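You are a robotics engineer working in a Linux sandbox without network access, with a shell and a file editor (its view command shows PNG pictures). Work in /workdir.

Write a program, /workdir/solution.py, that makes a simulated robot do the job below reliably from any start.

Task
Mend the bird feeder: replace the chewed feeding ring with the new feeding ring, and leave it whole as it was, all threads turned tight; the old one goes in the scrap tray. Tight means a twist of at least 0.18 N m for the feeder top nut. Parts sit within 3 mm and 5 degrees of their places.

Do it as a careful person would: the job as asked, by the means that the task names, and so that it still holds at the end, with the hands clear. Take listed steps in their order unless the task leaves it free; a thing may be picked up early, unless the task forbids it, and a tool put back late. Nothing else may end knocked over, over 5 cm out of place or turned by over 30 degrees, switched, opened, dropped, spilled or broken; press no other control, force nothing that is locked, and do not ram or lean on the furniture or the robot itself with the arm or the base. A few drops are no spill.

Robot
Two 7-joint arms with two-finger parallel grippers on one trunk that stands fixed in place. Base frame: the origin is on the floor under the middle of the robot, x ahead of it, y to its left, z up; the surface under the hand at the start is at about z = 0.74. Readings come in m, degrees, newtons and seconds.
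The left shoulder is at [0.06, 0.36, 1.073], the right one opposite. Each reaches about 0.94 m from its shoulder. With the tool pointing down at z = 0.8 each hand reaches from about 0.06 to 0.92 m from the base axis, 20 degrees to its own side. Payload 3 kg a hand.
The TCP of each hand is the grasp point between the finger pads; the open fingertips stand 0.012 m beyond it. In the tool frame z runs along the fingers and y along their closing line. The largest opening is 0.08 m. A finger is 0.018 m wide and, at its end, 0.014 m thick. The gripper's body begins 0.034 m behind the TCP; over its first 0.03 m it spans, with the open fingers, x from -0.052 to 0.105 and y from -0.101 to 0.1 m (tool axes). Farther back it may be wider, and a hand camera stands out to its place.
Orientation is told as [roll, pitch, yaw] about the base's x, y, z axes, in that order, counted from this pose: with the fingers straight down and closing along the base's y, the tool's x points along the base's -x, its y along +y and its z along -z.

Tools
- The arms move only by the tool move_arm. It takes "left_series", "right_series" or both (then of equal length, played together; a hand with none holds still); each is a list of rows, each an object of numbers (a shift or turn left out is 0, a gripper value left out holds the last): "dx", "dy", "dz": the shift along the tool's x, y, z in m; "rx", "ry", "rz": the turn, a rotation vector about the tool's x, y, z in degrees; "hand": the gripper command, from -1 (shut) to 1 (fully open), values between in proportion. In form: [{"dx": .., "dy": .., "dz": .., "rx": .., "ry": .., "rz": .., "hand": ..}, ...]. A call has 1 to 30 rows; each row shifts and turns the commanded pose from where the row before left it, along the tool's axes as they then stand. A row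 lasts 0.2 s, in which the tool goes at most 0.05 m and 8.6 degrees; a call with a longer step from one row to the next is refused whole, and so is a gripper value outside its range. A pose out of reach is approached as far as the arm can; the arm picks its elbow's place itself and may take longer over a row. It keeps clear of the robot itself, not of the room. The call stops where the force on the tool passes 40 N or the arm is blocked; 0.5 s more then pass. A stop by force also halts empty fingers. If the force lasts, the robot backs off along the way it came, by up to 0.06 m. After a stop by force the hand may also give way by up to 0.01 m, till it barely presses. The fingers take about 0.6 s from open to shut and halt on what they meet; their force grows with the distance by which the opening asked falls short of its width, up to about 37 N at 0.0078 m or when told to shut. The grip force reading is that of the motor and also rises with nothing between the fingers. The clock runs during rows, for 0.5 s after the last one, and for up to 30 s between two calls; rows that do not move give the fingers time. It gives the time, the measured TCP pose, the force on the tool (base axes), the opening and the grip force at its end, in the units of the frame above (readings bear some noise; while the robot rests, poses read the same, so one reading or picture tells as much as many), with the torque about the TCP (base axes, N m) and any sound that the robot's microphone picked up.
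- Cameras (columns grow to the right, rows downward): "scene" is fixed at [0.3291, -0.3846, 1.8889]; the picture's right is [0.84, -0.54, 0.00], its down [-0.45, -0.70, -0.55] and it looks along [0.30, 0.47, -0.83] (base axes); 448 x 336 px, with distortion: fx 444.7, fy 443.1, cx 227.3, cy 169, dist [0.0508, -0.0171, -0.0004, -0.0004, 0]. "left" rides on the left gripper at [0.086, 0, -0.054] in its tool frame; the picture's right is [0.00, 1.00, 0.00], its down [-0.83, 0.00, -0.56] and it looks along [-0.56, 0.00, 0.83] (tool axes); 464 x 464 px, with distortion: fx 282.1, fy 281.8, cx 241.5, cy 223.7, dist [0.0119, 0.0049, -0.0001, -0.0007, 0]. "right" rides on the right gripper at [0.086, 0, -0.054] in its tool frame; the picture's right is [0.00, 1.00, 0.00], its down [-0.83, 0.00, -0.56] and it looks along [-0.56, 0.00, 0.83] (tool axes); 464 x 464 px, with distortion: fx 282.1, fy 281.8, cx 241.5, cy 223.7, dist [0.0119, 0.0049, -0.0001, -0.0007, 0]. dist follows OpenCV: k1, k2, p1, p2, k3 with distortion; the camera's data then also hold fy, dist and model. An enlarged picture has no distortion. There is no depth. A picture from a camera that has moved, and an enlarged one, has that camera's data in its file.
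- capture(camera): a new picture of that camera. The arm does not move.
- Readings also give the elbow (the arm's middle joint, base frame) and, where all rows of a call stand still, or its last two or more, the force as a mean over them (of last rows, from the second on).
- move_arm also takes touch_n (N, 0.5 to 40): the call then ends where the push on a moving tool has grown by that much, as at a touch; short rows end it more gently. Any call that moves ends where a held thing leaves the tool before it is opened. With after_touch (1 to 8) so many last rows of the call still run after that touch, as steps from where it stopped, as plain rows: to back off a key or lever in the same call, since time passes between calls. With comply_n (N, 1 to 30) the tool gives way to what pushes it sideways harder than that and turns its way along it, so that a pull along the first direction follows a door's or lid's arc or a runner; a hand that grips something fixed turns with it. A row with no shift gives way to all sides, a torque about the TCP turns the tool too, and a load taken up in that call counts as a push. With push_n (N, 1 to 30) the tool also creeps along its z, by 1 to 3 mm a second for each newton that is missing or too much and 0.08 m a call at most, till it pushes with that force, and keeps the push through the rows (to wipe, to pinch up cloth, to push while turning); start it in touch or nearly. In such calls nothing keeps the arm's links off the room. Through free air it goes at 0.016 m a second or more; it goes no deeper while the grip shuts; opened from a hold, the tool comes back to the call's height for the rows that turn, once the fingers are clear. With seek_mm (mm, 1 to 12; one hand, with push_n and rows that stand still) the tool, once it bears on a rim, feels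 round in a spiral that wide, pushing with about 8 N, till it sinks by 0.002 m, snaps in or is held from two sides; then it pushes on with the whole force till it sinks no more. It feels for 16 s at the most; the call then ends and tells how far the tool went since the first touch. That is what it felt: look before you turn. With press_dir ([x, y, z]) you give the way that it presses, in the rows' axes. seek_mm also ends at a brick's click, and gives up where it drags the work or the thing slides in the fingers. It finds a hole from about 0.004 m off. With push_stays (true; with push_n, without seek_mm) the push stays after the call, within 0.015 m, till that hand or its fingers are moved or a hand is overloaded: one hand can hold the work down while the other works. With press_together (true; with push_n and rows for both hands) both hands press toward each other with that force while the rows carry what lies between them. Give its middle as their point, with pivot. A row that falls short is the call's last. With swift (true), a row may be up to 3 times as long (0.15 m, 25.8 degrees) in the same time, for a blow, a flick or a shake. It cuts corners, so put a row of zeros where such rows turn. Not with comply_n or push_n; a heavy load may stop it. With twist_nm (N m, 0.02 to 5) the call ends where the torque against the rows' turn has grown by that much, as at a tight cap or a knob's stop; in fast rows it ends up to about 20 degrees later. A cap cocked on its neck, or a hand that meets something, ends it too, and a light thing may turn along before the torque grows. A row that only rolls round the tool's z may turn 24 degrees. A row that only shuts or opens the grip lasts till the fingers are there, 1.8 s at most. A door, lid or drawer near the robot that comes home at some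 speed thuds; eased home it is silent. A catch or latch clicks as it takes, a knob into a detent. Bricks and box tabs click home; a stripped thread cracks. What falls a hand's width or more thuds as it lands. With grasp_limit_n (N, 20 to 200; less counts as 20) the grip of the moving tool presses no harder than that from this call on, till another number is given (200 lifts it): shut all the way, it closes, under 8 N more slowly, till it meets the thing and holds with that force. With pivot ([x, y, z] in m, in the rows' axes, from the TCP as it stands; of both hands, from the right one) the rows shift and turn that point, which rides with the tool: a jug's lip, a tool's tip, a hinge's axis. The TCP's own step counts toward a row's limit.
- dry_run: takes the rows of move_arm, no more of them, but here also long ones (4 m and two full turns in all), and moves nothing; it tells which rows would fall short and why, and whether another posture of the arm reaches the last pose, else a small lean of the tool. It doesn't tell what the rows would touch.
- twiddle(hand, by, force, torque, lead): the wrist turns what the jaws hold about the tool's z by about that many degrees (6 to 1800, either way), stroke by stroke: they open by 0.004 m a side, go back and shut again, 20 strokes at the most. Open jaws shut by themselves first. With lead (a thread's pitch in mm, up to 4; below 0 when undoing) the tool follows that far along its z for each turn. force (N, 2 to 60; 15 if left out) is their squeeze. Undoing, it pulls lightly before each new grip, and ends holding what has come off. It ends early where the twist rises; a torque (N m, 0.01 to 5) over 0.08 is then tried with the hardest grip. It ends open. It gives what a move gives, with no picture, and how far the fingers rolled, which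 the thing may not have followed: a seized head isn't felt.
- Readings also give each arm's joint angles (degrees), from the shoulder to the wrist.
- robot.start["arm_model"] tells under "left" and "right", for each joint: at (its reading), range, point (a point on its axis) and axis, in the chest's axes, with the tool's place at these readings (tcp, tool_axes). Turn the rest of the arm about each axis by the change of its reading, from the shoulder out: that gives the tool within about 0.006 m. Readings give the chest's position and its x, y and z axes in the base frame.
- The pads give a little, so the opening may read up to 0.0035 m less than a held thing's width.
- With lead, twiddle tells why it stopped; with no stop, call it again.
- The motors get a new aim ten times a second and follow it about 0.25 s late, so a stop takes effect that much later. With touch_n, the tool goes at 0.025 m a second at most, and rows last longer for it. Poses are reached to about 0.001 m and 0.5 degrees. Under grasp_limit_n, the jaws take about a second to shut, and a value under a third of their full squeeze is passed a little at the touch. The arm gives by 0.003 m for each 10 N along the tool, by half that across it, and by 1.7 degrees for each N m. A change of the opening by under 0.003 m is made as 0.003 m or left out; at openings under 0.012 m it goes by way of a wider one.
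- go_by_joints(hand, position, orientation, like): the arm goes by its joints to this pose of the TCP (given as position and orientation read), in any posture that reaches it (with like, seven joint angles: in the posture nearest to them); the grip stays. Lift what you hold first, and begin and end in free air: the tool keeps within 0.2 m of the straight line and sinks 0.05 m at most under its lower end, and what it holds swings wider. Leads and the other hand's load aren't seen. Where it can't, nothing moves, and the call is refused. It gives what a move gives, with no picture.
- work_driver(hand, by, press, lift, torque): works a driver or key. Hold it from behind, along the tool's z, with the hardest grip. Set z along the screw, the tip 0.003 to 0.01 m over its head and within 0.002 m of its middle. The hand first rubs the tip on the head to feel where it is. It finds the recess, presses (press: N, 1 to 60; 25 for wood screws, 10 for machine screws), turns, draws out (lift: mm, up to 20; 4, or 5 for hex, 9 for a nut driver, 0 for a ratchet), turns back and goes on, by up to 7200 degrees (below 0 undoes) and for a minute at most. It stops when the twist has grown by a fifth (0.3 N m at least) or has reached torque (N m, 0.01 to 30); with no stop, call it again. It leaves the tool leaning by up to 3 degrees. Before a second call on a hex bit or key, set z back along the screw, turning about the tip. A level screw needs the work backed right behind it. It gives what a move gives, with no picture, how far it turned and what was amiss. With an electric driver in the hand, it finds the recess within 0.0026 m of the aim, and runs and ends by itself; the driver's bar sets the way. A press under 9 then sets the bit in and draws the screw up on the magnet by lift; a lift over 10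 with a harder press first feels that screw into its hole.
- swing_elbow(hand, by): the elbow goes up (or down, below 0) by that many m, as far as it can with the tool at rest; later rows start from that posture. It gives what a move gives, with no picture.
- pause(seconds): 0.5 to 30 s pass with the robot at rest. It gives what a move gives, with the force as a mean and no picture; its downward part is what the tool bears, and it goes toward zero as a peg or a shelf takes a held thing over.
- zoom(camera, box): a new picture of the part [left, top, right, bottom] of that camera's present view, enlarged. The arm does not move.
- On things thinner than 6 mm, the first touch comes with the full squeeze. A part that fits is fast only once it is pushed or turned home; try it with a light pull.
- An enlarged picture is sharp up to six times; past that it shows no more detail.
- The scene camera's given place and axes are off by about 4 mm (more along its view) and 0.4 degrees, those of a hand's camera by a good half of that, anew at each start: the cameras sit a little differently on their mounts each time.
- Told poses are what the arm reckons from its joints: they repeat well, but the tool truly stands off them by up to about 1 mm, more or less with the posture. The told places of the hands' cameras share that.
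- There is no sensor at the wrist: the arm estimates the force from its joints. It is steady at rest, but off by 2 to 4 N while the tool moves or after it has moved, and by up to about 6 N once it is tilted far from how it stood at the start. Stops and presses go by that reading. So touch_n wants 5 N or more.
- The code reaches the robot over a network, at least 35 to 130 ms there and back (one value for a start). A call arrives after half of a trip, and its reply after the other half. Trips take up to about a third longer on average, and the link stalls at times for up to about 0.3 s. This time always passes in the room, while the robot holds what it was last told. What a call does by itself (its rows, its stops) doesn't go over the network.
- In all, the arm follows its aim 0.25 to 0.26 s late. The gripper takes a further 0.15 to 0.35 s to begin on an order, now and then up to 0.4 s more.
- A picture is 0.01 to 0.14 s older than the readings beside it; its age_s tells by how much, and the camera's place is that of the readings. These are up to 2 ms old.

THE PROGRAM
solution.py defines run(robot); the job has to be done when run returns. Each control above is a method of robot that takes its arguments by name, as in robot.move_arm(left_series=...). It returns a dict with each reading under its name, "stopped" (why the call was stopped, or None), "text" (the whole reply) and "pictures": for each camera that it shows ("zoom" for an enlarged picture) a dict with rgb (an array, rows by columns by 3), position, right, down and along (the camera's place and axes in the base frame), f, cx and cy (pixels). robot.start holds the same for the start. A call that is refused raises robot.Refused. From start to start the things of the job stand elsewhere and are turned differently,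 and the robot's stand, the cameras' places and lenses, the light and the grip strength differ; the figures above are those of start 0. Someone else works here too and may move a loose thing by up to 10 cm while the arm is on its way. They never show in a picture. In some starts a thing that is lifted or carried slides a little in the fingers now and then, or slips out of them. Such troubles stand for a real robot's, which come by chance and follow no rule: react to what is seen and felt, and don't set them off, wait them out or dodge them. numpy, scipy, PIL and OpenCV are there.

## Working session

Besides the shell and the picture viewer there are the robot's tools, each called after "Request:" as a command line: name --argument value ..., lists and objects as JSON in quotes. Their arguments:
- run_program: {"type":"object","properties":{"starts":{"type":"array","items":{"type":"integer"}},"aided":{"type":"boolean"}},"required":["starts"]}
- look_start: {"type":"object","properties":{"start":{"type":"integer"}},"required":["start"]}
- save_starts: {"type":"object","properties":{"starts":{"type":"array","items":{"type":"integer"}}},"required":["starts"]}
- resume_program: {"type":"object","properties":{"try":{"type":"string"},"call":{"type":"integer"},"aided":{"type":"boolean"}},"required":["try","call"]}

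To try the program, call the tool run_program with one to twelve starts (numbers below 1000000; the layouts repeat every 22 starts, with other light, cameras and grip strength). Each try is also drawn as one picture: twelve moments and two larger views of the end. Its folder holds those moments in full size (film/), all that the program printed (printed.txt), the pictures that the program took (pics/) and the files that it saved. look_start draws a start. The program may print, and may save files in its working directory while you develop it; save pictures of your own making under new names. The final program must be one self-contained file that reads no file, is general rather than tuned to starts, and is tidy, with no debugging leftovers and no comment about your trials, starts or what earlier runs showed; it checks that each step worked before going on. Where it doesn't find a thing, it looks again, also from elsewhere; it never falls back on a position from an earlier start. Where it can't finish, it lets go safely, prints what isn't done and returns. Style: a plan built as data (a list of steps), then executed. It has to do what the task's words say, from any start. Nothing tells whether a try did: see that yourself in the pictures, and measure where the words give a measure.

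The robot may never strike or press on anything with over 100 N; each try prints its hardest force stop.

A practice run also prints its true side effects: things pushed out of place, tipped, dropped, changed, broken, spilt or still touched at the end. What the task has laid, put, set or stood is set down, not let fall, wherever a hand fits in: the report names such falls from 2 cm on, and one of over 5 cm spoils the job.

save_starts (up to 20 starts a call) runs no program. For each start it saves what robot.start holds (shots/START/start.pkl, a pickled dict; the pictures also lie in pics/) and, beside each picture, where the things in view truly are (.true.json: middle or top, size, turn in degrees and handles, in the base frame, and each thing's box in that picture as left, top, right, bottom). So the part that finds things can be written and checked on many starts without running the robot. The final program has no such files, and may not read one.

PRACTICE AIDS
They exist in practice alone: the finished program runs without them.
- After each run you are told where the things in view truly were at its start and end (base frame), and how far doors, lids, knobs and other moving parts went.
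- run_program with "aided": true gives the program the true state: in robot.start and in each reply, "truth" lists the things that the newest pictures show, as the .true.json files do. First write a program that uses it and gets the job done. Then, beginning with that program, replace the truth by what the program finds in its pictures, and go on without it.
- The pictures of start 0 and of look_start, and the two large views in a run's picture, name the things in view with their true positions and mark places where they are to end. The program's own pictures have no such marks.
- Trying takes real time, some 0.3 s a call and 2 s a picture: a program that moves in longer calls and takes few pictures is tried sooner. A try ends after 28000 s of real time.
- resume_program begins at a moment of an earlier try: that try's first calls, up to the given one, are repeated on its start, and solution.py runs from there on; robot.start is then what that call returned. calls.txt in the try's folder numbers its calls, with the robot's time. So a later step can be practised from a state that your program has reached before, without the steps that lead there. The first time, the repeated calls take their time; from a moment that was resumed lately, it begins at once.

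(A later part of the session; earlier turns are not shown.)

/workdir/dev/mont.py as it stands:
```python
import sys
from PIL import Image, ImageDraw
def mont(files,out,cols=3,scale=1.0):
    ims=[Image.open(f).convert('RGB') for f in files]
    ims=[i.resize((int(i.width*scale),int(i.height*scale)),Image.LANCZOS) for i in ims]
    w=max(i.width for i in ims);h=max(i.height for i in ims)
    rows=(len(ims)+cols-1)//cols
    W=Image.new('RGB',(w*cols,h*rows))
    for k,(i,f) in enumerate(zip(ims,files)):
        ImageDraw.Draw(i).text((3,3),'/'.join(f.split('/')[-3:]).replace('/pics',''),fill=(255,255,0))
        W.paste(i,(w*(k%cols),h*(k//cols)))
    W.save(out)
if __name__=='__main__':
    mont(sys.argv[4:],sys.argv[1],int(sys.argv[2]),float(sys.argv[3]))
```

```bash
cd /workdir/dev; ls ../runs | tail -20; cat lg.py; python lg.py 040_start54 400 620 170 | head -330
```

```text
035_start30
035_start33
035_start34
035_start37
035_start38
036_start34
036_start44
036_start45
036_start46
036_start47
036_start50
036_start51
036_start54
036_start57
036_start62
037_start34
038_start57
039_start54
040_start54
041_start34
import sys,re
t,a,b=sys.argv[1],int(sys.argv[2]),int(sys.argv[3]); w=int(sys.argv[4]) if len(sys.argv)>4 else 200
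for l in open(f'/workdir/runs/{t}/log.txt'):
    m=re.match(r'\[(\d+) ',l)
    if m and a<=int(m.group(1))<=b: print(re.sub(r' +',' ',l.rstrip()).replace("; the commanded pose now lies on the row's line, as far along as the tool got",'').replace('stopped in row ','row').replace(' (left hand):','').replace(' (right hand):','')[:w])
[401 708s] seen nut None None 0.29/0.89 0.20/0.94
[402 708s] sighted nut ('0.48', array([ 0.5044, -0.0106, 0.7619]), 'lean 158', 'err [ 3.9 2.3 -1.2] tilt 180 yaw 66.0')
[404 714s] sighted nut ('0.75', array([ 0.5031, -0.0116, 0.7627]), 'lean 158', 'err [ 3.3 -3.1 -0.4] tilt 180 yaw 66.0')
[412 732s] exam nut left cam [-1. -3.2 0.6] [ 0.5038 -0.0106 0.7642] axis [-0.0183 -0.031 -0.9994] lean 177.9 [('178', 0.67, 0.65), ('137', 0.2, 0.16), ('177', 0.67, 0.64
[412 732s] way roof left tilt 0 yaw 0 lean 0 lands 0
[414 741s] seen roof [0.5407 0.2098 0.7408] lean 0.3 0.88/1.00 err [-0.4 -0.2 0.8] tilt 0 yaw -135.0
[416 744s] mv l [0.5407 0.2092 0.78 ] yaw -0 d [ 1.1 -0.5 0.9] F [0.7 0.2 0. ] T [-0.02 0.06 0.18] w 0.0795 {'touch_n': 9}
[418 747s] mv l [0.5407 0.2098 0.7923] yaw -0 d [1.1 0.1 1.2] F [ 0.1 0.6 -3. ] T [-0.14 -0.04 -0.07] w 0.0238 {'touch_n': 12}
[419 747s] held roof off [-0.4 -0.1 -0.7] tilt 0.5 0.81/0.94 0.81/0.94 err [-0.8 -0.1 1.1] tilt 0 yaw -135.0
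[421 752s] held roof off [-0.1 0. 0.3] tilt 0.1 0.76/1.00 err [-0.8 -0.2 0.5] tilt 1 yaw -135.0
[422 752s] seen tip [0.6641 0.0413 0.9015] lean 0.0 0.83/1.00 err [-0.9 0.3 1.9] tilt 0 yaw -136.0
[424 755s] mv l [0.6641 0.0409 0.9536] yaw -0 d [-0.3 0.4 1. ] F [-0.8 0.8 -2.3] T [-0.08 -0.15 0.06] w 0.0238 {'touch_n': 9}
[430 766s] mv l [0.6645 0.0415 0.8948] yaw -0 d [0.1 0.6 0.5] F [-0.1 0.9 -0.3] T [-0.02 -0.07 0.15] w 0.0238 {'touch_n': 9}
[431 768s] mv l [0.6649 0.0412 0.8858] yaw -0 d [0.5 0.3 8.1] F [ 0.1 0.7 -0.8] T [-0.05 -0.14 0.18] w 0.0238 {'touch_n': 7} row9 TOUCH
[431 768s] lowered roof -1.4
[435 772s] seen roof [0.6649 0.041 0.8466] lean 0.2 0.83/1.00 err [-0.2 0. 0.6] tilt 0 yaw -135.0
[435 772s] seated roof [ 0.8 -0.3 -1.8] 0.0
[435 772s] way nut left tilt -25 yaw 0 lean 178 lands 104
[437 776s] seen nut [ 0.5022 -0.0103 0.7647] lean 178.0 0.70/0.94 err [-2. -0.6 0.7] tilt 180 yaw 66.0
[439 779s] mv l [ 0.5024 -0.0109 0.7599] yaw 0 d [ 0.3 -0.4 1.2] F [-0.1 -1.2 -1.4] T [ 0.15 -0.09 0.13] w 0.08 {'touch_n': 9}
[441 783s] mv l [ 0.5025 -0.0106 0.7716] yaw -0 d [ 0.4 -0.1 0.9] F [ 0.6 -0.4 -1. ] T [ 0.03 0.01 -0.15] w 0.0255 {'touch_n': 12}
[442 783s] held nut off [ 1.7 -0.2 1.7] tilt 1.6 0.60/0.78 0.36/0.57 err [-3. 0.2 -0.1] tilt 179 yaw 68.0
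[442 783s] spot nut [0.5 0.01 0.7405]
[445 791s] held nut off [-0.3 0.8 1.6] tilt 1.5 0.58/0.87 0.59/0.87 0.58/0.87 err [-0.9 -0.8 2.4] tilt 98 yaw -153.0
[446 793s] mv l [0.4967 0.0181 0.7635] yaw 120 d [ 1.2 -0.7 0.5] F [ 0.8 -0.7 -1.5] T [ 0.01 -0.28 0.1 ] w 0.0254 {'touch_n': 8}
[447 794s] mv l [0.4961 0.0186 0.7565] yaw 120 d [ 0.6 -0.2 11.1] F [ 1.7 -1. -1.4] T [ 0.01 -0.26 0.01] w 0.0254 {'touch_n': 6} row6 TOUCH
[447 794s] lowered nut 1.5
[451 799s] seen nut [0.4938 0.0251 0.7588] lean 99.9 0.34/1.00 err [-0.2 0.9 3.7] tilt 90 yaw -151.0
[451 799s] way nut left tilt 0 yaw -60 lean 100 lands 90
[453 806s] seen nut [0.4936 0.0266 0.7575] lean 100.2 0.43/0.94 err [-0.4 2.4 2.4] tilt 90 yaw -151.0
[455 810s] mv l [0.5004 0.0158 0.7568] yaw -60 d [ 0.1 -0.4 0.6] F [ 0.8 1.3 -0.4] T [-0.12 -0.03 0.12] w 0.0794 {'touch_n': 9}
[457 813s] mv l [0.5001 0.016 0.7677] yaw -60 d [-0.2 -0.2 -0.5] F [-0.1 -0.3 -0.9] T [ 0.09 -0.05 -0.01] w 0.0257 {'touch_n': 12}
[458 813s] held nut off [2.9 0.3 0.3] tilt 0.9 0.53/0.85 0.44/1.00 0.39/0.80 err [-0.7 1.4 -0.1] tilt 90 yaw -150.0
[458 813s] spot nut [0.5 0.01 0.7405]
[460 817s] held nut off [ 1. -0.1 1.2] tilt 1.3 0.51/0.93 0.55/0.93 0.47/0.70 err [-0.5 0.6 -0.8] tilt 81 yaw -87.0
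[461 819s] mv l [0.4992 0.0095 0.7668] yaw 0 d [-0. -0.5 0.2] F [ 0. 1.4 -1.4] T [ 0. -0.09 0.16] w 0.0257 {'touch_n': 8}
[462 821s] mv l [0.4991 0.01 0.7575] yaw 0 d [-0.1 -0. 8.2] F [ 0.6 -0.4 -0.5] T [0.06 0.09 0.09] w 0.0257 {'touch_n': 6} row8 TOUCH
[462 821s] lowered nut -1.0
[466 825s] seen nut [0.4891 0.0102 0.7541] lean 90.0 0.67/0.94 err [-0.9 0.3 1.1] tilt 90 yaw -90.0
[466 825s] way nut left tilt 0 yaw -179 lean 90 lands 63
[468 831s] seen nut [0.4903 0.0092 0.7534] lean 90.0 0.69/1.00 err [ 0.3 -0.8 0.4] tilt 90 yaw -90.0
[470 834s] mv l [0.5015 0.0072 0.7774] yaw -180 d [-1.1 -2.7 24.8] F [-0.7 0.6 -0.2] T [-0.1 -0.28 -0.16] w 0.0798 {'touch_n': 9} row5 TOUCH
[471 836s] way nut left tilt 0 yaw 0 lean 90 lands 90
[473 841s] seen nut [0.489 0.0102 0.7543] lean 89.5 0.70/0.97 err [-1. 0.3 1.4] tilt 90 yaw -90.0
[475 845s] mv l [0.5009 0.0107 0.7553] yaw 0 d [ 0.6 -0. 0.2] F [-0.3 0.2 -1.9] T [-0.09 -0.18 0.17] w 0.0798 {'touch_n': 9}
[477 848s] mv l [0.5013 0.0106 0.7667] yaw 0 d [ 1. -0.1 -0.4] F [ 0.2 0.7 -2. ] T [-0.11 0.03 -0.04] w 0.0257 {'touch_n': 12}
[478 848s] held nut off [1.7 0.4 1.5] tilt 1.4 0.70/0.91 0.72/0.90 0.51/0.79 err [ 0.9 -0. -0.7] tilt 90 yaw -90.0
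[478 848s] spot nut [0.5 0.01 0.7405]
[480 850s] held nut off [-0.2 -0.2 -0.2] tilt 0.5 0.75/0.90 0.76/0.90 0.73/0.90 err [0.3 0.2 0.5] tilt 92 yaw -90.0
[481 852s] mv l [0.4985 0.0102 0.7638] yaw 0 d [ 0.3 0.8 -0.1] F [ 0.3 0.2 -1. ] T [ 0.02 -0.08 0.03] w 0.0257 {'touch_n': 8}
[482 854s] mv l [0.4982 0.0097 0.7553] yaw 0 d [0. 0.3 8.1] F [-0.1 0.7 -0.1] T [ 0.03 -0.17 0.07] w 0.0256 {'touch_n': 6} row7 TOUCH
[482 854s] lowered nut -0.8
[486 857s] seen nut [0.485 0.0031 0.7543] lean 90.1 0.66/0.95 err [-1. -0.7 1.3] tilt 90 yaw -87.0
[486 857s] way nut left tilt 0 yaw 1 lean 90 lands 90
[488 859s] seen nut [0.4846 0.0031 0.7549] lean 89.8 0.67/0.97 err [-1.4 -0.5 2. ] tilt 90 yaw -87.0
[490 862s] mv l [0.4972 0.0038 0.7559] yaw 2 d [ 0.6 0.6 -0.3] F [-0.6 0.7 0.4] T [ 0. -0.22 0.16] w 0.0796 {'touch_n': 9}
[492 865s] mv l [0.497 0.0036 0.7684] yaw 2 d [0.4 0.4 0.2] F [-0.4 -0.5 -0.6] T [ 0.15 -0.15 -0.1 ] w 0.0257 {'touch_n': 12}
[493 865s] held nut off [3.2 0.4 2.8] tilt 1.3 0.65/0.91 0.72/0.88 0.55/0.81 err [ 1.8 0.1 -1.5] tilt 90 yaw -87.0
[493 865s] spot nut [ 0.5 -0.01 0.7405]
[495 867s] held nut off [ 0.3 -0.3 0.6] tilt 0.2 0.75/0.89 0.75/0.92 err [ 1.8 0.3 -1.2] tilt 91 yaw -90.0
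[496 869s] mv l [ 0.4968 -0.0099 0.7659] yaw -0 d [ 0.3 0.7 -0.3] F [ 1.1 1.3 -0.3] T [-0.05 0. 0.27] w 0.0257 {'touch_n': 8}
[497 871s] mv l [ 0.4967 -0.0097 0.7562] yaw -0 d [0.2 0.9 6.7] F [-0.9 0.6 -0.1] T [-0.01 -0.14 0.26] w 0.0257 {'touch_n': 6} row8 TOUCH
[497 871s] lowered nut -2.0
[501 875s] seen nut [ 0.4851 -0.0096 0.7534] lean 89.5 0.67/0.96 err [ 0.1 -0.5 0.5] tilt 90 yaw -90.0
[501 875s] way nut left tilt 0 yaw -180 lean 89 lands 62
[503 881s] seen nut [ 0.4858 -0.0105 0.753 ] lean 89.8 0.70/1.00 err [ 0.8 -1.5 0.1] tilt 90 yaw -90.0
[505 885s] mv l [ 0.4982 -0.0113 0.7546] yaw -180 d [ 0.3 -1.1 -0.2] F [-1.2 0.7 -0.8] T [-0.09 -0.32 0.12] w 0.0798 {'touch_n': 9}
[507 888s] mv l [ 0.4976 -0.0105 0.7665] yaw -180 d [-0.3 -0.3 -0.3] F [-0.1 -0.3 -1.3] T [ 0.04 -0.17 -0.11] w 0.0256 {'touch_n': 12}
[508 888s] held nut off [ 0.7 -1.2 -0.4] tilt 0.4 0.73/0.87 err [ 0.2 -1.7 -0.1] tilt 90 yaw -91.0
[508 888s] spot nut [0.5 0.01 0.7405]
[511 900s] held nut off [0.8 0.4 0.1] tilt 0.6 0.70/0.90 0.70/0.90 0.72/0.87 err [-0.5 -1.3 0.7] tilt 25 yaw -133.0
[512 902s] mv l [0.4998 0.0121 0.7745] yaw 120 d [ 0.7 -0.5 -0.3] F [ 2.1 -0.4 -0.4] T [ 0.09 -0.18 -0.15] w 0.0256 {'touch_n': 8}
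[513 904s] mv l [0.4998 0.0118 0.7666] yaw 120 d [ 0.7 -0.8 9.5] F [ 1.5 0.1 -1.9] T [ 0.04 -0.22 0. ] w 0.0256 {'touch_n': 6} row7 TOUCH
[513 904s] lowered nut 0.9
[517 908s] seen nut [0.4951 0.0086 0.7403] lean 0.4 0.70/0.98 err [ 0.1 -1.3 0.3] tilt 0 yaw -149.0
[517 908s] Trouble: the nut cannot be held as it has to be.
[517 908s] way nut left tilt 0 yaw 0 lean 0 lands 0
[519 914s] seen nut [0.4954 0.0096 0.7405] lean 0.4 0.65/1.00 err [ 0.3 -0.5 0.5] tilt 0 yaw -149.0
[521 917s] mv l [0.4957 0.0092 0.755 ] yaw 0 d [ 0. -0.4 -0.2] F [ 0.3 0.2 -0.3] T [-0.01 0.07 0.09] w 0.0796 {'touch_n': 9}
[523 921s] mv l [0.4959 0.0098 0.7665] yaw -0 d [ 0.2 0.2 -0.7] F [ 1. 0.4 -0.7] T [-0.02 0.01 0.04] w 0.0263 {'touch_n': 12}
[524 921s] held nut off [-0.4 -0. -0.3] tilt 0.2 0.52/0.77 err [-0.6 -0.2 1.2] tilt 0 yaw -149.0
[525 922s] mv l [0.495 0.0102 0.8658] yaw -0 d [-249.6 -31.1 -74.8] F [ 0.5 1.2 -1. ] T [-0.12 -0.01 0.11] w 0.0 row4 the held thing left the tool;
[525 922s] Trouble: the nut slipped out of the fingers.
[528 925s] sighted nut ('0.51', array([ 0.845 , -0.0697, 0.7627]), 'lean 157', 'err [ 327.4 -145.7 -1.4] tilt 88 yaw 178.0')
[530 931s] sighted nut ('0.53', array([0.5152, 0.0756, 0.7623]), 'lean 158', 'err [-1.2 2.5 -1.9] tilt 88 yaw 178.0')
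[532 938s] sighted nut None
[534 946s] sighted nut None
[536 952s] sighted nut ('0.49', array([0.5036, 0.0773, 0.7633]), 'lean 158', 'err [-5.2 -0.2 -0.8] tilt 88 yaw 178.0')
[544 970s] exam nut left cam [-1. -3.2 0.6] [0.515 0.0868 0.7525] axis [-0.1541 -0.987 0.0457] lean 87.4 [('87', 0.49, 0.42), ('164', 0.21, 0.14), ('97', 0.18, 0.12), ('1
[544 970s] way nut left tilt 48 yaw 81 lean 87 lands 90
[546 977s] seen nut [0.5145 0.0869 0.7523] lean 87.3 0.52/0.94 err [-0.2 -1. -0.1] tilt 88 yaw 178.0
[548 981s] mv l [0.5125 0.0742 0.7555] yaw 82 d [-0.2 -0.2 -0.1] F [0.7 1.9 0.5] T [-0.17 -0.13 0.1 ] w 0.08 {'touch_n': 9}
[550 984s] mv l [0.5132 0.074 0.767 ] yaw 82 d [ 0.5 -0.4 -0.6] F [ 0.4 1. -0.9] T [-0.17 -0.24 0.07] w 0.0255 {'touch_n': 12}
[551 984s] held nut off [-0.5 -0.6 -1.4] tilt 0.2 0.61/0.92 0.60/0.88 0.59/0.91 err [-1.2 -0.5 0.4] tilt 88 yaw 177.0
[551 984s] spot nut [0.5 0.09 0.7405]
[554 993s] held nut off [-1.6 -0.3 -0.1] tilt 0.3 0.45/0.88 0.45/0.87 0.49/0.88 err [0.8 0. 1.4] tilt 91 yaw -48.0
[555 995s] mv l [0.5012 0.0922 0.7635] yaw -135 d [0.6 0. 0.1] F [ 1.4 -0.2 -1.4] T [0.16 0.1 0.18] w 0.0255 {'touch_n': 8}
[556 997s] mv l [0.501 0.0918 0.7558] yaw -135 d [ 0.4 -0.4 9.6] F [ 0.4 -1.1 -1. ] T [0.31 0.04 0.25] w 0.0255 {'touch_n': 6} row7 TOUCH
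[556 997s] lowered nut 0.5
[560 1001s] seen nut [0.4917 0.0809 0.7543] lean 88.1 0.47/1.00 0.27/0.96 err [ 1.2 -0.6 1.7] tilt 88 yaw -39.0
[560 1001s] way nut left tilt 0 yaw -135 lean 88 lands 58
[562 1005s] seen nut [0.4917 0.0812 0.7535] lean 87.9 0.58/1.00 err [ 1.1 -0.2 1. ] tilt 88 yaw -39.0
[564 1009s] mv l [0.4999 0.0898 0.7554] yaw -134 d [-0.3 0.4 0.2] F [ 0.4 1.7 -1.9] T [-0.2 -0.04 0.26] w 0.0795 {'touch_n': 9}
[566 1012s] mv l [0.4999 0.0898 0.767 ] yaw -134 d [-0.3 0.4 -0.2] F [-1.2 0.9 -1.4] T [-0.05 -0.09 0.07] w 0.0256 {'touch_n': 12}
[567 1012s] held nut off [ 1.1 -0.9 -0.1] tilt 0.8 0.74/0.71 0.72/0.69 err [ 0.6 -1. 0. ] tilt 88 yaw -40.0
[567 1012s] spot nut [0.5 0.09 0.7405]
[570 1022s] held nut off [0.8 0.3 1. ] tilt 0.6 0.76/0.83 0.76/0.83 err [-0.2 -1.2 0.9] tilt 25 yaw -94.0
[571 1024s] mv l [0.5 0.0922 0.7726] yaw 110 d [-0.7 0.4 -0.2] F [ 1.1 -0.7 -2.3] T [-0.16 -0.2 0.19] w 0.0255 {'touch_n': 8}
[572 1026s] mv l [0.5006 0.0922 0.7656] yaw 110 d [-0.1 0.4 9.8] F [ 2.5 -0.6 0.5] T [ 0.04 -0.12 0.03] w 0.0255 {'touch_n': 6} row6 TOUCH
[572 1026s] lowered nut 1.0
[576 1030s] seen nut [0.499 0.1009 0.7405] lean 0.4 0.79/1.00 err [ 0. -1.1 0.5] tilt 0 yaw -88.0
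[576 1030s] way nut left tilt 0 yaw 0 lean 0 lands 0
[578 1036s] seen nut [0.4994 0.1014 0.7405] lean 0.0 0.65/1.00 err [ 0.4 -0.6 0.5] tilt 0 yaw -88.0
[580 1039s] mv l [0.5005 0.1011 0.7545] yaw -0 d [ 0.3 -0.2 -0.1] F [-0.8 -0.4 -0.8] T [ 0.13 -0.11 0.16] w 0.0795 {'touch_n': 9}
[582 1042s] mv l [0.5001 0.1015 0.7657] yaw -0 d [-0.1 0.2 -0.9] F [ 0.3 0.7 -2.1] T [ 0.05 -0.1 0.05] w 0.0269 {'touch_n': 12}
[583 1042s] held nut off [-1.7 0.1 0.8] tilt 0.3 0.50/0.76 0.52/0.76 0.47/0.90 err [-0.6 -0.5 1.5] tilt 0 yaw -88.0
[585 1047s] held nut off [-0.6 -0.1 0.3] tilt 0.6 0.49/0.72 0.38/0.72 0.49/0.72 err [-1.8 -0. 2. ] tilt 0 yaw -88.0
[586 1047s] seen tip [0.6643 0.0407 0.9015] lean 0.0 0.75/1.00 err [-0.7 -0.3 1.9] tilt 0 yaw -136.0
[588 1050s] mv l [0.6672 0.0404 0.9278] yaw 0 d [ 0.3 -0.1 -0.5] F [-0.8 1.1 0. ] T [-0.08 -0.26 0.22] w 0.0269 {'touch_n': 9}
[590 1053s] mv l [0.6661 0.0408 0.912 ] yaw 0 d [-0.7 0.1 8.6] F [-1.1 1.4 0.6] T [-0.14 -0.18 0.21] w 0.0269 {'touch_n': 7} row7 TOUCH
[590 1053s] lowered nut -0.3
[591 1058s] mv l [0.6659 0.0419 0.911 ] yaw -240 d [-0.2 1.1 -0.2] F [-5.8 4.9 4.2] T [ 0.07 -0.4 0.07] w 0.0269 {'push_n': 5}
[594 1063s] seen roof None None 0.14/0.21
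[594 1063s] Trouble: the nut is not between the fingers.
[598 1070s] seen dish None None 0.29/0.30
[599 1070s] sighted dish None
[601 1073s] sighted dish ('0.38', array([0.6675, 0.0415, 0.7398]), 'lean 0', 'err [ 0.3 0.1 -0.6] tilt 0 yaw -137.0')
[603 1076s] sighted dish ('0.37', array([0.666 , 0.0406, 0.7404]), 'lean 0', 'err [-0.6 -0.4 0. ] tilt 0 yaw -137.0')
[605 1080s] sighted dish None
[607 1083s] sighted dish None
[609 1086s] sighted dish ('0.94', array([0.6674, 0.0392, 0.7404]), 'lean 1', 'err [ 0. -1.2 0. ] tilt 0 yaw -137.0')
[611 1090s] seen dish None None 0.31/0.45
[613 1094s] sighted dish ('0.42', array([0.6676, 0.0383, 0.7409]), 'lean 1', 'err [ 0.3 -1.5 0.5] tilt 0 yaw -137.0')
[615 1098s] seen dish None None 0.30/0.41
[618 1105s] sighted dish ('0.39', array([ 0.9372, -0.6438, 0.7405]), 'lean 0', 'err [ 270.2 -684.7 0.1] tilt 0 yaw -137.0')
[620 1108s] sighted dish ('0.43', array([ 0.8876, -0.4785, 0.7398]), 'lean 0', 'err [ 220.6 -519.1 -0.6] tilt 0 yaw -137.0')
```

```bash
cd /workdir/runs/040_start54; ls; ls film pics | head -80; cat calls.txt | sed -n 1,200p | cut -c1-200 | head -60; cat /workdir/dev/x5.py; cat /workdir/dev/mkdrop.py
```

```text
calls.txt
film
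film.png
fits0.jpg
fits1.jpg
fits2.jpg
fits3.jpg
fits4.jpg
log.txt
pics
printed.txt
snaps.pkl
solution.py
film:
00_572s.png
01_605s.png
02_671s.png
03_708s.png
04_790s.png
05_831s.png
06_922s.png
07_977s.png
08_1083s.png
09_1120s.png
10_1222s.png
11_1232s.png

pics:
383_left.json
383_left.png
385_zoom.json
385_zoom.png
387_zoom.json
387_zoom.png
389_zoom.json
389_zoom.png
391_zoom.json
391_zoom.png
394_zoom.json
394_zoom.png
397_zoom.json
397_zoom.png
399_zoom.json
399_zoom.png
401_zoom.json
401_zoom.png
404_left.json
404_left.png
406_left.json
406_left.png
409_zoom.json
409_zoom.png
411_zoom.json
411_zoom.png
413_zoom.json
413_zoom.png
415_zoom.json
415_zoom.png
417_zoom.json
417_zoom.png
419_zoom.json
419_zoom.png
425_zoom.json
425_zoom.png
427_zoom.json
427_zoom.png
434_zoom.json
434_zoom.png
436_zoom.json
436_zoom.png
441_zoom.json
441_zoom.png
444_zoom.json
444_zoom.png
451_zoom.json
451_zoom.png
452_left.json
452_left.png
454_left.json
454_left.png
456_zoom.json
456_zoom.png
458_zoom.json
458_zoom.png
460_zoom.json
460_zoom.png
462_zoom.json
462_zoom.png
464_zoom.json
464_zoom.png
470_zoom.json
470_zoom.png
472_zoom.json
1 1.0 s move_arm
2 1.9 s move_arm
3 4.1 s move_arm
4 6.0 s move_arm
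5 6.1 s capture
6 8.0 s move_arm
7 8.1 s capture
8 10.2 s move_arm
9 10.2 s capture
10 12.0 s move_arm
11 12.0 s capture
12 14.2 s move_arm
13 15.5 s move_arm
14 15.5 s capture
15 17.5 s move_arm
16 17.5 s capture
17 19.5 s move_arm
18 19.5 s capture
19 21.3 s move_arm
20 21.3 s capture
21 23.5 s move_arm
22 23.7 s capture
23 43.2 s move_arm
24 43.3 s zoom
25 46.4 s move_arm
26 46.5 s zoom
27 49.5 s move_arm
28 49.6 s zoom
29 52.9 s move_arm
30 53.0 s zoom
31 59.5 s move_arm
32 59.5 s zoom
33 60.9 s move_arm
34 60.9 s zoom
35 62.4 s move_arm
36 64.5 s move_arm
37 65.9 s move_arm
38 68.7 s move_arm
39 68.8 s zoom
40 70.0 s move_arm
41 71.6 s move_arm
42 73.2 s move_arm
43 77.2 s move_arm
44 78.6 s move_arm
45 82.4 s move_arm
46 83.3 s move_arm
47 84.5 s move_arm
48 88.2 s move_arm
49 89.4 s move_arm
50 93.1 s move_arm
51 94.2 s move_arm
52 95.7 s move_arm
53 97.3 s move_arm
54 100.8 s move_arm
55 102.0 s move_arm
56 105.7 s move_arm
57 105.8 s zoom
58 107.0 s move_arm
59 108.6 s move_arm
60 112.2 s move_arm
# forced slips: now and then the fingers open while a part is carried
import random
_play=Hand.play; RNG=None; DROPS=[]
def play(h,rows,end,**o):
    global RNG
    if RNG is None: RNG=random.Random(int(h.robot.start['left_position'][0]*1e4)+int(h.robot.start['pictures']['left']['f']*100))
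    if h.part and not o and len(rows)>=4 and 'dx' in rows[0] and len(DROPS)<4 and h.part not in DROPS and RNG.random()<0.16:
        k=RNG.randrange(0,len(rows)-1); rows=[dict(r) for r in rows]
        DROPS.append(h.part); say('FORCED DROP',h.part,k,len(rows))
        if k: SPY.move_arm(**{h.name+'_series':rows[:k]})
        r=SPY.move_arm(**{h.name+'_series':[{'hand':min(1,(h.opening+0.008)/0.04-1)},{},{'hand':-1}]})
        h.read(r); h.aim=h.stance
        return _play(h,[{}],h.aim)
    return _play(h,rows,end,**o)
Hand.play=play
"""mkdrop.py TRY:CALL ... -> res.py: resume right after the slip reported at CALL, and finish that step (+N more)"""
import sys,pickle,zlib,base64,re
ALL=[]
for a in sys.argv[1:]:
    t,call,*more=a.split(':'); call=int(call); log=open(f'/workdir/runs/{t}/log.txt').read()
    m=re.search(r'\[%d (\d+)s\] Trouble: the (.*) slipped'%call,log)
    snaps=pickle.load(open(f'/workdir/runs/{t}/snaps.pkl','rb'))
    title=max((k for k in snaps if snaps[k]['n']<=call),key=lambda k:(snaps[k]['n'],list(snaps).index(k)))
    s=snaps[title]; s.update(title=title,clock=int(m.group(1)),lost=m.group(2),n=call,steps=int(more[0]) if more else 1); ALL.append(s); print(t,call,title,m.group(2))
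blob=base64.b85encode(zlib.compress(pickle.dumps(ALL))).decode()
open('res.py','w').write(f'''
import zlib,base64
ALL=pickle.loads(zlib.decompress(base64.b85decode({blob!r})))
_Job=Job; _run2=run
def run(robot):
    global S
    S=min(ALL,key=lambda s:abs(s['clock']-robot.start['clock'])); k=[p[0] for p in PLAN].index(S['title'])
    PLAN[:]=[('recover',_Job.recover)]+PLAN[k:k+S['steps']]
    _run2(robot)
def restore(robot):
    now=robot.start; robot.start=S['start']; job=_Job(robot); robot.n=S['n']
    job.at={{k:Pose(np.array(p),np.array(R)) for k,(p,R) in S['at'].items()}}; job.stack=[n for n in S['stack'] if n!=S['lost']]; job.level=S['level']
    job.table=Table.__new__(Table); job.table.__dict__.update(S['table'])
    job.hands=[next(h for h in job.hands if h.name==d['name']) for d in S['hands']]
    for h,d in zip(job.hands,S['hands']):
        h.mount_error=d['me'] and Pose(*d['me']); h.read(now); h.aim=h.stance
        if h.opening<0.01: h.lost=(S['lost'],h.pose)
    return job
class _Maker:
    def __call__(s,robot): return restore(robot)
    def __getattr__(s,k): return getattr(_Job,k)
Job=_Maker()
''')
```

```bash
cd /workdir/runs/040_start54; ls pics | grep png | tail -45 | tr '\n' ' '; cd /workdir/dev; python mont.py m.png 3 0.9 ../runs/040_start54/film/0[5-8]*.png $(ls ../runs/040_start54/pics/*.png | awk -F/ '{split($NF,a,"_"); if (a[1]>=620 && a[1]<=640) print}' | head -5)
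```

```text
667_left.png 669_zoom.png 671_left.png 673_zoom.png 676_right.png 678_right.png 680_right.png 682_right.png 685_zoom.png 686_scene.png 688_zoom.png 690_zoom.png 692_zoom.png 693_zoom.png 695_zoom.png 696_left.png 698_left.png 700_left.png 702_left.png 704_left.png 706_left.png 708_zoom.png 710_left.png 712_zoom.png 714_zoom.png 715_left.png 717_left.png 719_left.png 721_left.png 723_left.png 725_left.png 728_zoom.png 730_left.png 732_zoom.png 735_right.png 737_right.png 740_zoom.png 743_right.png 745_right.png 748_zoom.png 749_scene.png 751_zoom.png 753_zoom.png 755_zoom.png 756_zoom.png 
```

View /workdir/dev/m.png

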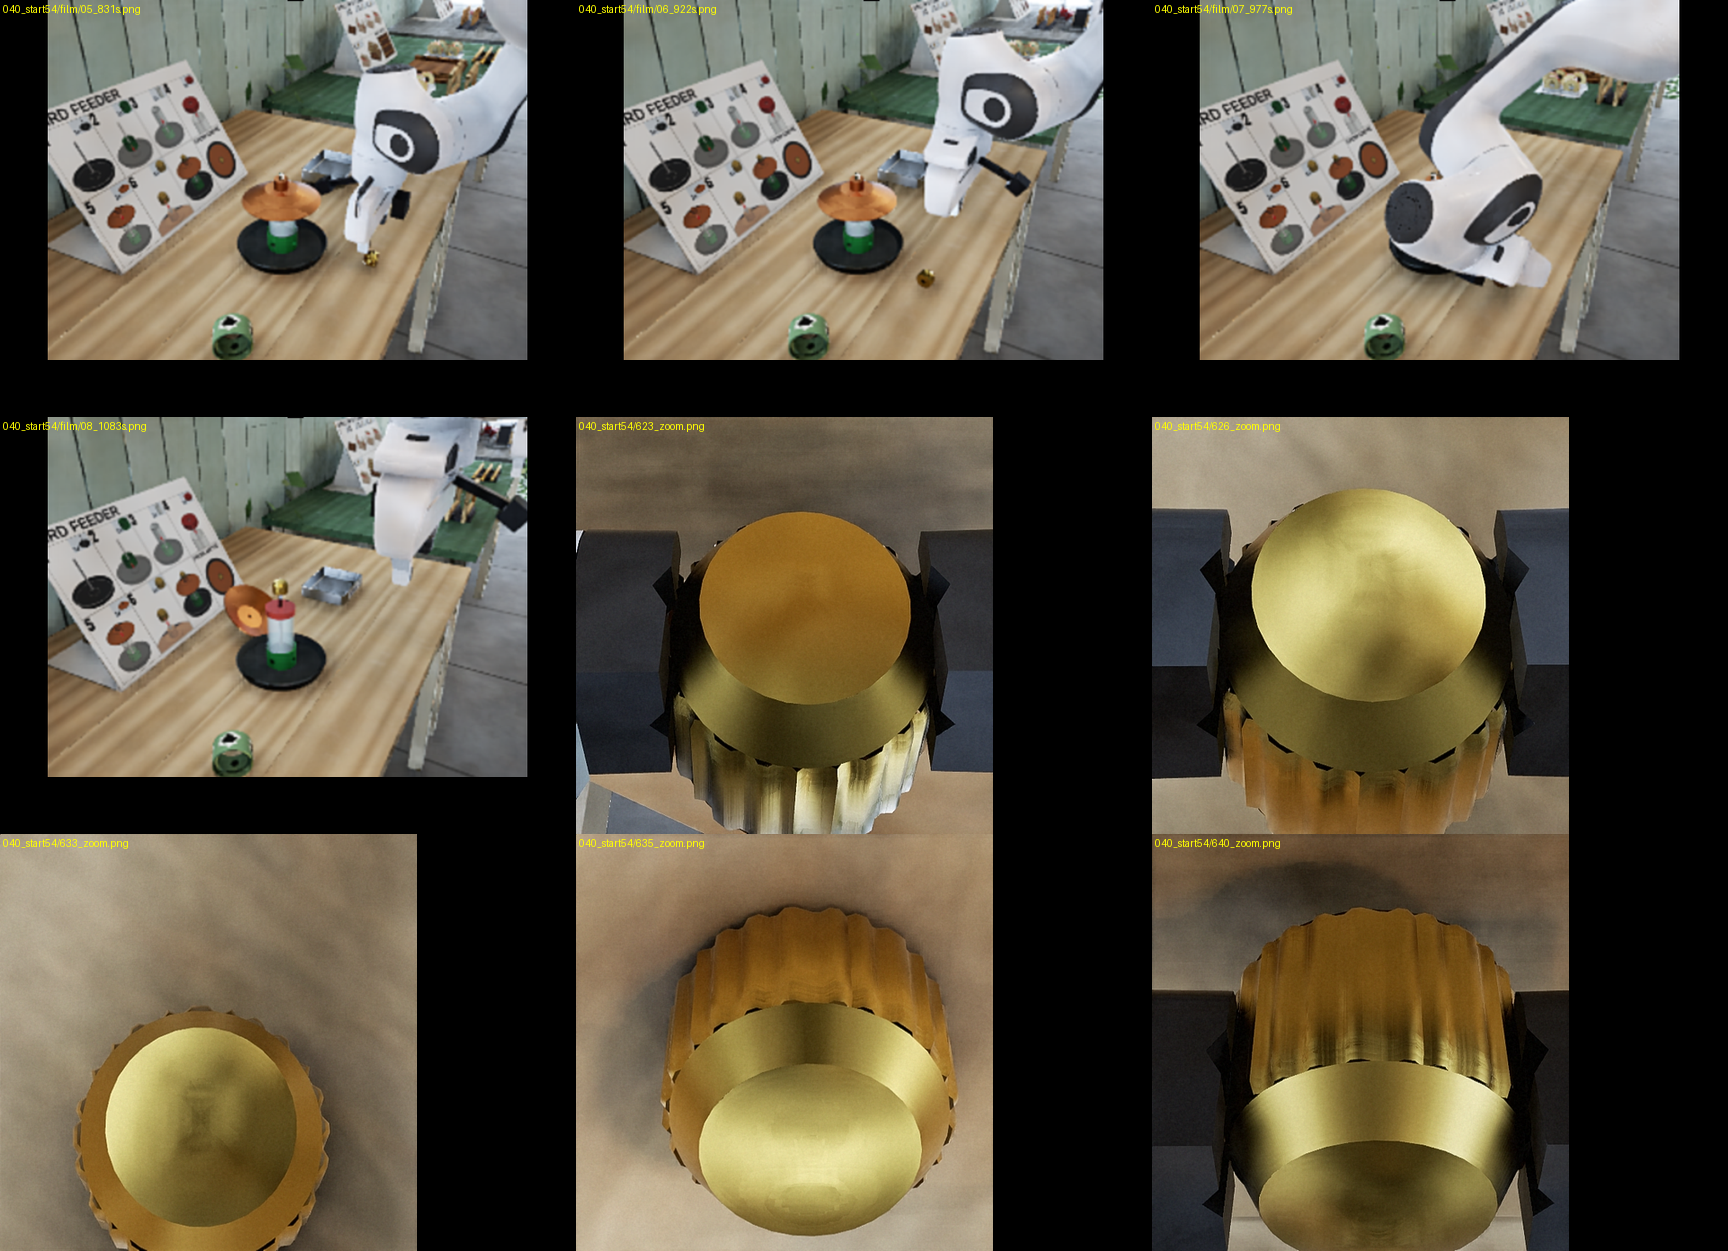

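```bash
cd /workdir/runs/040_start54; grep -n -i "thud\|sound\|heard" log.txt printed.txt calls.txt | head; awk '$2>=965 && $2<=1050' calls.txt; cat /workdir/dev/dbg.py
```

```text
541 966.7 s move_arm
542 966.7 s zoom
543 970.1 s move_arm
544 970.2 s zoom
545 977.0 s move_arm
546 977.0 s zoom
547 978.5 s move_arm
548 980.7 s move_arm
549 982.6 s move_arm
550 984.2 s move_arm
551 984.2 s zoom
552 991.4 s move_arm
553 993.1 s move_arm
554 993.2 s zoom
555 995.2 s move_arm
556 997.0 s move_arm
557 998.0 s move_arm
558 999.7 s move_arm
559 1000.9 s move_arm
560 1000.9 s zoom
561 1004.8 s move_arm
562 1005.1 s zoom
563 1006.6 s move_arm
564 1008.7 s move_arm
565 1010.3 s move_arm
566 1011.9 s move_arm
567 1012.0 s zoom
568 1019.0 s move_arm
569 1022.1 s move_arm
570 1022.2 s zoom
571 1024.3 s move_arm
572 1026.0 s move_arm
573 1027.0 s move_arm
574 1028.8 s move_arm
575 1029.9 s move_arm
576 1030.0 s zoom
577 1035.5 s move_arm
578 1035.6 s zoom
579 1036.8 s move_arm
580 1038.8 s move_arm
581 1040.8 s move_arm
582 1042.3 s move_arm
583 1042.4 s zoom
584 1046.6 s move_arm
585 1046.8 s zoom
586 1047.1 s zoom
587 1048.8 s move_arm


# ======== dev only
import time, pickle, traceback
np.set_printoptions(precision=4, suppress=True, linewidth=220)
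TRUE = {'dish':'bird feeder dish','old ring':'chewed feeding ring','new ring':'new feeding ring','tube':'seed tube','collar':'tube collar','roof':'feeder roof','nut':'feeder top nut','tray':'scrap tray'}
MID = {'dish':.0806,'old ring':.018,'new ring':.018,'tube':.04,'collar':.009,'roof':.022,'nut':.012,'tray':.015}
class Spy:
    def __init__(s, robot): s.r=robot; s.start=robot.start; s.Refused=robot.Refused; s.truth={}; s.n=0; s.t=0; s.fresh=set()
    def __getattr__(s, k):
        def f(**kw):
            r=getattr(s.r,k)(**kw); s.n+=1; s.t=r.get('clock',s.t)
            if r.get('pictures'): s.fresh={t['name'] for t in r.get('truth') or []}
            for t in r.get('truth') or []: s.truth[t['name']]=t
            return r
        return f
SPY=None; LAST=[]; SHEET=[]
_print=print; LOG=open('log.txt','w',buffering=1)
def say(*a): _print('[%d %.0fs]'%(SPY.n,SPY.t),*a,file=LOG)
def print(*a): say(*a); _print('[%d]'%SPY.n,*a)
def err(name,pose):
    n='dish' if name=='tip' else name; t=SPY.truth.get(TRUE[n])
    if not t or not pose: return ''
    c=pose.out(UP*(MID[n]-(SEAT['tip'] if name=='tip' else 0)))
    return 'err %s tilt %s yaw %s%s'%(np.round((c-t['centre'])*1000,1),t.get('tilt'),t['yaw'],'' if TRUE[n] in SPY.fresh else ' (stale)')
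def keep(name,pose):
    sc=' '.join('%.2f/%.2f'%l[4:] for l in LAST)
    if LAST:
        view,group,p,others,e,c=next((l for l in LAST if l[2] is pose),LAST[0])
        im=np.ascontiguousarray(view.rgb.astype(np.uint8))
        for u in view.pixels(view.outline(placed(group,p),others)[0]): cv2.circle(im,tuple(np.clip(np.round(u),-999,999).astype(int).tolist()),1,(0,255,255) if pose else (255,0,255),-1)
        cv2.putText(im,'%d %s %.2f/%.2f'%(SPY.n,name,e,c),(4,22),0,0.75,(255,255,0),2); SHEET.append(cv2.resize(im,(310,310),interpolation=cv2.INTER_AREA))
    LAST.clear(); return sc
def flush():
    for k in range(0,len(SHEET),30):
        ims=SHEET[k:k+30]; ims=ims+[ims[0]*0]*(-len(ims)%6)
        cv2.imwrite('fits%d.jpg'%(k//30),np.vstack([np.hstack(ims[i:i+6]) for i in range(0,len(ims),6)])[...,::-1])
def snapshot(job):
    return dict(n=SPY.n,at={k:(v.p.tolist(),v.R.tolist()) for k,v in job.at.items()},stack=list(job.stack),level=job.level,table=job.table and dict(job.table.__dict__),
        hands=[dict(name=h.name,part=h.part,grip=h.grip and (h.grip.tilt,tuple(h.grip.held),h.grip.width),me=h.mount_error and tuple(h.mount_error),yaw=h.aim.yaw,aim=tuple(h.aim.pose)) for h in job.hands],
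        start=START,more={k:v for k,v in job.__dict__.items() if isinstance(v,(float,int,str,bool))})
SNAPS={}
def NOTE(kind,*a):
    if kind=='locate': LAST.append(a)
    elif kind=='move':
        h,r,o=a
        if VERBOSE or r['stopped'] or o or np.linalg.norm(h.aim.pose.p-h.pose.p)>0.003:
            say('  mv',h.name[0],h.pose.p,'yaw %.0f'%h.stance.yaw,'d',np.round((h.pose.p-h.aim.pose.p)*1000,1),'F',h.force,'T',h.torque,'w',h.opening,o or '',(r['stopped'] or '').replace('the commanded pose is now the measured one','').replace('the force on the tool changed by as much as was asked','TOUCH').replace('the torque grew by the amount asked','TWIST')[:260])
    elif kind=='found': j,n=a[:2]; keep(n,None); say('found',n,j.at[n].p,'lean %.1f'%j.at[n].lean,a[2:],err(n,j.at[n]))
    elif kind=='seen': j,n,p=a; say(' seen',n,p and p.p,p and 'lean %.1f'%p.lean,keep(n,p),err(n,p))
    elif kind=='held':
        j,h,p=a; d=p and h.load
        say(' held',h.part,p and ('off %s tilt %.1f'%(np.round(d.into(p.p)*1000,1),np.degrees(np.arccos(min(1,d.axis@p.axis))))),keep(h.part,p),err(h.part,p))
    elif kind=='examined':
        j,n,h,res,p,e,views=a; LAST.clear()
        say('exam',n,h.name,'cam',np.round(e.p*1000,1),p.p,'axis',p.axis,'lean %.1f'%p.lean,[('%.0f'%r[2].lean,round(float(r[0]),2),round(float(r[1][-3]),2)) for r in res],err(n,p))
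        for v in views: LAST.append((v,j.group(n),p,j.things([n]),0,0)); keep(n,p)
    elif kind=='sighted':
        j,n,s=a; keep(n,s and s[1]); say(' sighted',n,s and ('%.2f'%s[0],s[1].p,'lean %.0f'%s[1].lean,err(n,s[1])))
    elif kind=='way' and a[2]: j,n,w=a; say(' way',n,w.hand.name,'tilt',w.grip.tilt,'yaw %.0f'%w.stance.yaw,'lean %.0f'%j.at[n].lean,'lands %.0f'%landing(n,w.grip)[0])
    elif kind=='map':
        j=a[0]; t=j.table; im=np.zeros((*t.CELLS,3),np.uint8); im[t.to_edge>0]=(90,160,200); im[t.to_unknown==0]=(0,0,255)
        for s,p in j.things(): cv2.circle(im,tuple(int(v[0]) for v in t.cell(p.p[None])[::-1]),int(s.radius/t.CELL),(255,255,255))
        cv2.imwrite('map.png',im[::-1,::-1])
    elif kind=='lowered': j,h,o=a; say(' lowered',h.part,'%.1f'%(o*1000))
    elif kind=='seated': say(' seated',a[1],np.round(a[2]*1000,1),'%.1f'%a[3])
    elif kind=='gap': say(' gap %.2f'%(a[1]*1000))
    elif kind=='spot': say(' spot',a[1],a[2].p)
    elif kind=='step':
        say('STEP',a[1],'cpu %.0f'%time.process_time()); SNAPS[a[1]]=snapshot(a[0]); pickle.dump(SNAPS,open('snaps.pkl','wb'))
    else: say(kind,*a[kind=='way':])
_run=run
def run(robot):
    global SPY,START
    SPY=Spy(robot)
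    START=S['start'] if 'S' in globals() else {**{k:v for k,v in robot.start.items() if k!='truth'},'pictures':{k:{**p,'rgb':np.broadcast_to(np.uint8(0),p['rgb'].shape)} for k,p in robot.start['pictures'].items()}}
    try: _run(SPY)
    except Exception: print(traceback.format_exc())
    flush()
VERBOSE=False
```

```bash
cd /workdir/dev; python lg.py 041_start34 140 215 200; ls ../runs/041_start34/film; python mont.py m.png 4 0.9 ../runs/041_start34/film/*.png
```

```text
[141 302s] sighted nut ('0.54', array([ 0.5574, -0.0263, 0.7405]), 'lean 0', 'err [-0.5 1.7 -0.5] tilt 90 yaw -159.0')
[150 322s] exam nut left cam [-0.9 0.2 -0.7] [ 0.5589 -0.0264 0.7425] axis [-0.1484 -0.024 0.9886] lean 8.6 [('158', 0.21, 0.2), ('9', 0.36, 0.31), ('159', 0.22, 0.21), ('161', 0.23, 0.19), ('15', 0.3
[159 345s] exam nut right cam [-0.3 -1.1 -0.1] [ 0.5541 -0.0166 0.7537] axis [ 0.3523 -0.9358 0.0139] lean 89.2 [('154', 0.29, 0.27), ('89', 0.59, 0.58), ('156', 0.21, 0.3), ('19', 0.25, 0.31), ('84',
[159 345s] way nut left tilt -25 yaw -69 lean 89 lands 90
[162 358s] seen nut [ 0.552 -0.0149 0.7535] lean 89.3 0.76/0.91 err [-1.4 2.1 0.7] tilt 90 yaw -159.0
[164 362s] mv l [ 0.5562 -0.0258 0.7583] yaw -67 d [-0.6 0. 1. ] F [ 2.6 -0.7 0.1] T [ 0.05 0.04 -0.19] w 0.0794 {'touch_n': 9}
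[166 366s] mv l [ 0.5565 -0.0261 0.7699] yaw -67 d [-0.3 -0.3 0.6] F [ 2.2 -0.1 -1.8] T [-0.13 0.08 -0.16] w 0.0256 {'touch_n': 12}
[167 366s] held nut off [2.2 1. 4.1] tilt 0.9 0.62/0.87 err [ 0.1 -2.6 -1.4] tilt 89 yaw -156.0
[167 366s] spot nut [0.56 0.01 0.7408]
[169 370s] held nut off [-0.2 -0. 0.6] tilt 1.6 0.69/0.84 err [ 1.1 0.2 -1.6] tilt 90 yaw -90.0
[170 372s] mv l [0.5569 0.0096 0.7686] yaw 0 d [ 0.2 -0.3 0.5] F [ 0.2 -3. -0.2] T [ 0.19 -0.15 0.01] w 0.0256 {'touch_n': 8}
[171 374s] mv l [0.5557 0.0091 0.7581] yaw 0 d [-1. -0.8 7.1] F [ 0. -2.1 0.5] T [ 0.16 -0.05 0.01] w 0.0256 {'touch_n': 6} row8 TOUCH
[171 374s] lowered nut -2.4
[175 378s] seen nut [0.5476 0.0098 0.7511] lean 91.6 0.55/0.94 err [ 0.6 0.7 -2.3] tilt 90 yaw -90.0
[175 378s] STEP take the roof off cpu 54
[175 378s] way roof left tilt 0 yaw 0 lean 0 lands 0
[176 381s] mv l [ 0.6643 -0.0251 0.9531] yaw 0 d [-58. 18.1 -17.7] F [ 0.7 -1.2 1.4] T [-0.04 -0.16 -0.21] w 0.0797
[176 381s] Trouble: the left arm does not reach.
[176 381s] way roof left tilt 0 yaw 0 lean 0 lands 0
[177 382s] mv l [ 0.6644 -0.0247 0.9531] yaw 0 d [-57.9 18.5 -17.7] F [ 0.7 -1.2 1.6] T [ 0. -0.18 -0.09] w 0.0797
[177 382s] Trouble: the left arm does not reach.
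[177 382s] way roof left tilt 0 yaw 0 lean 0 lands 0
[178 383s] mv l [ 0.6644 -0.0248 0.9531] yaw 0 d [-57.9 18.4 -17.7] F [ 0.6 -1.2 1.6] T [-0.01 -0.19 -0.11] w 0.0797
[178 383s] Trouble: the left arm does not reach.
[178 383s] way roof left tilt 0 yaw 0 lean 0 lands 0
[179 384s] mv l [ 0.6644 -0.0248 0.9531] yaw 0 d [-57.9 18.4 -17.7] F [ 0.7 -1.2 1.6] T [ 0.01 -0.2 -0.09] w 0.0797
[179 384s] Trouble: the left arm does not reach.
[179 384s] way roof left tilt 0 yaw 0 lean 0 lands 0
[180 384s] mv l [ 0.6644 -0.0248 0.9531] yaw 0 d [-57.9 18.4 -17.7] F [ 0.7 -1.2 1.8] T [ 0. -0.18 -0.13] w 0.0797
[180 384s] Trouble: the left arm does not reach.
[181 388s] Not done: take the roof off; take the collar off; get the new ring ready; take the tube off; take the chewed ring off; put the new ring on; put the tube on; put the collar on; put the roof 
00_169s.png
01_183s.png
02_194s.png
03_218s.png
04_239s.png
05_253s.png
06_273s.png
07_296s.png
08_312s.png
09_355s.png
10_374s.png
11_388s.png
```

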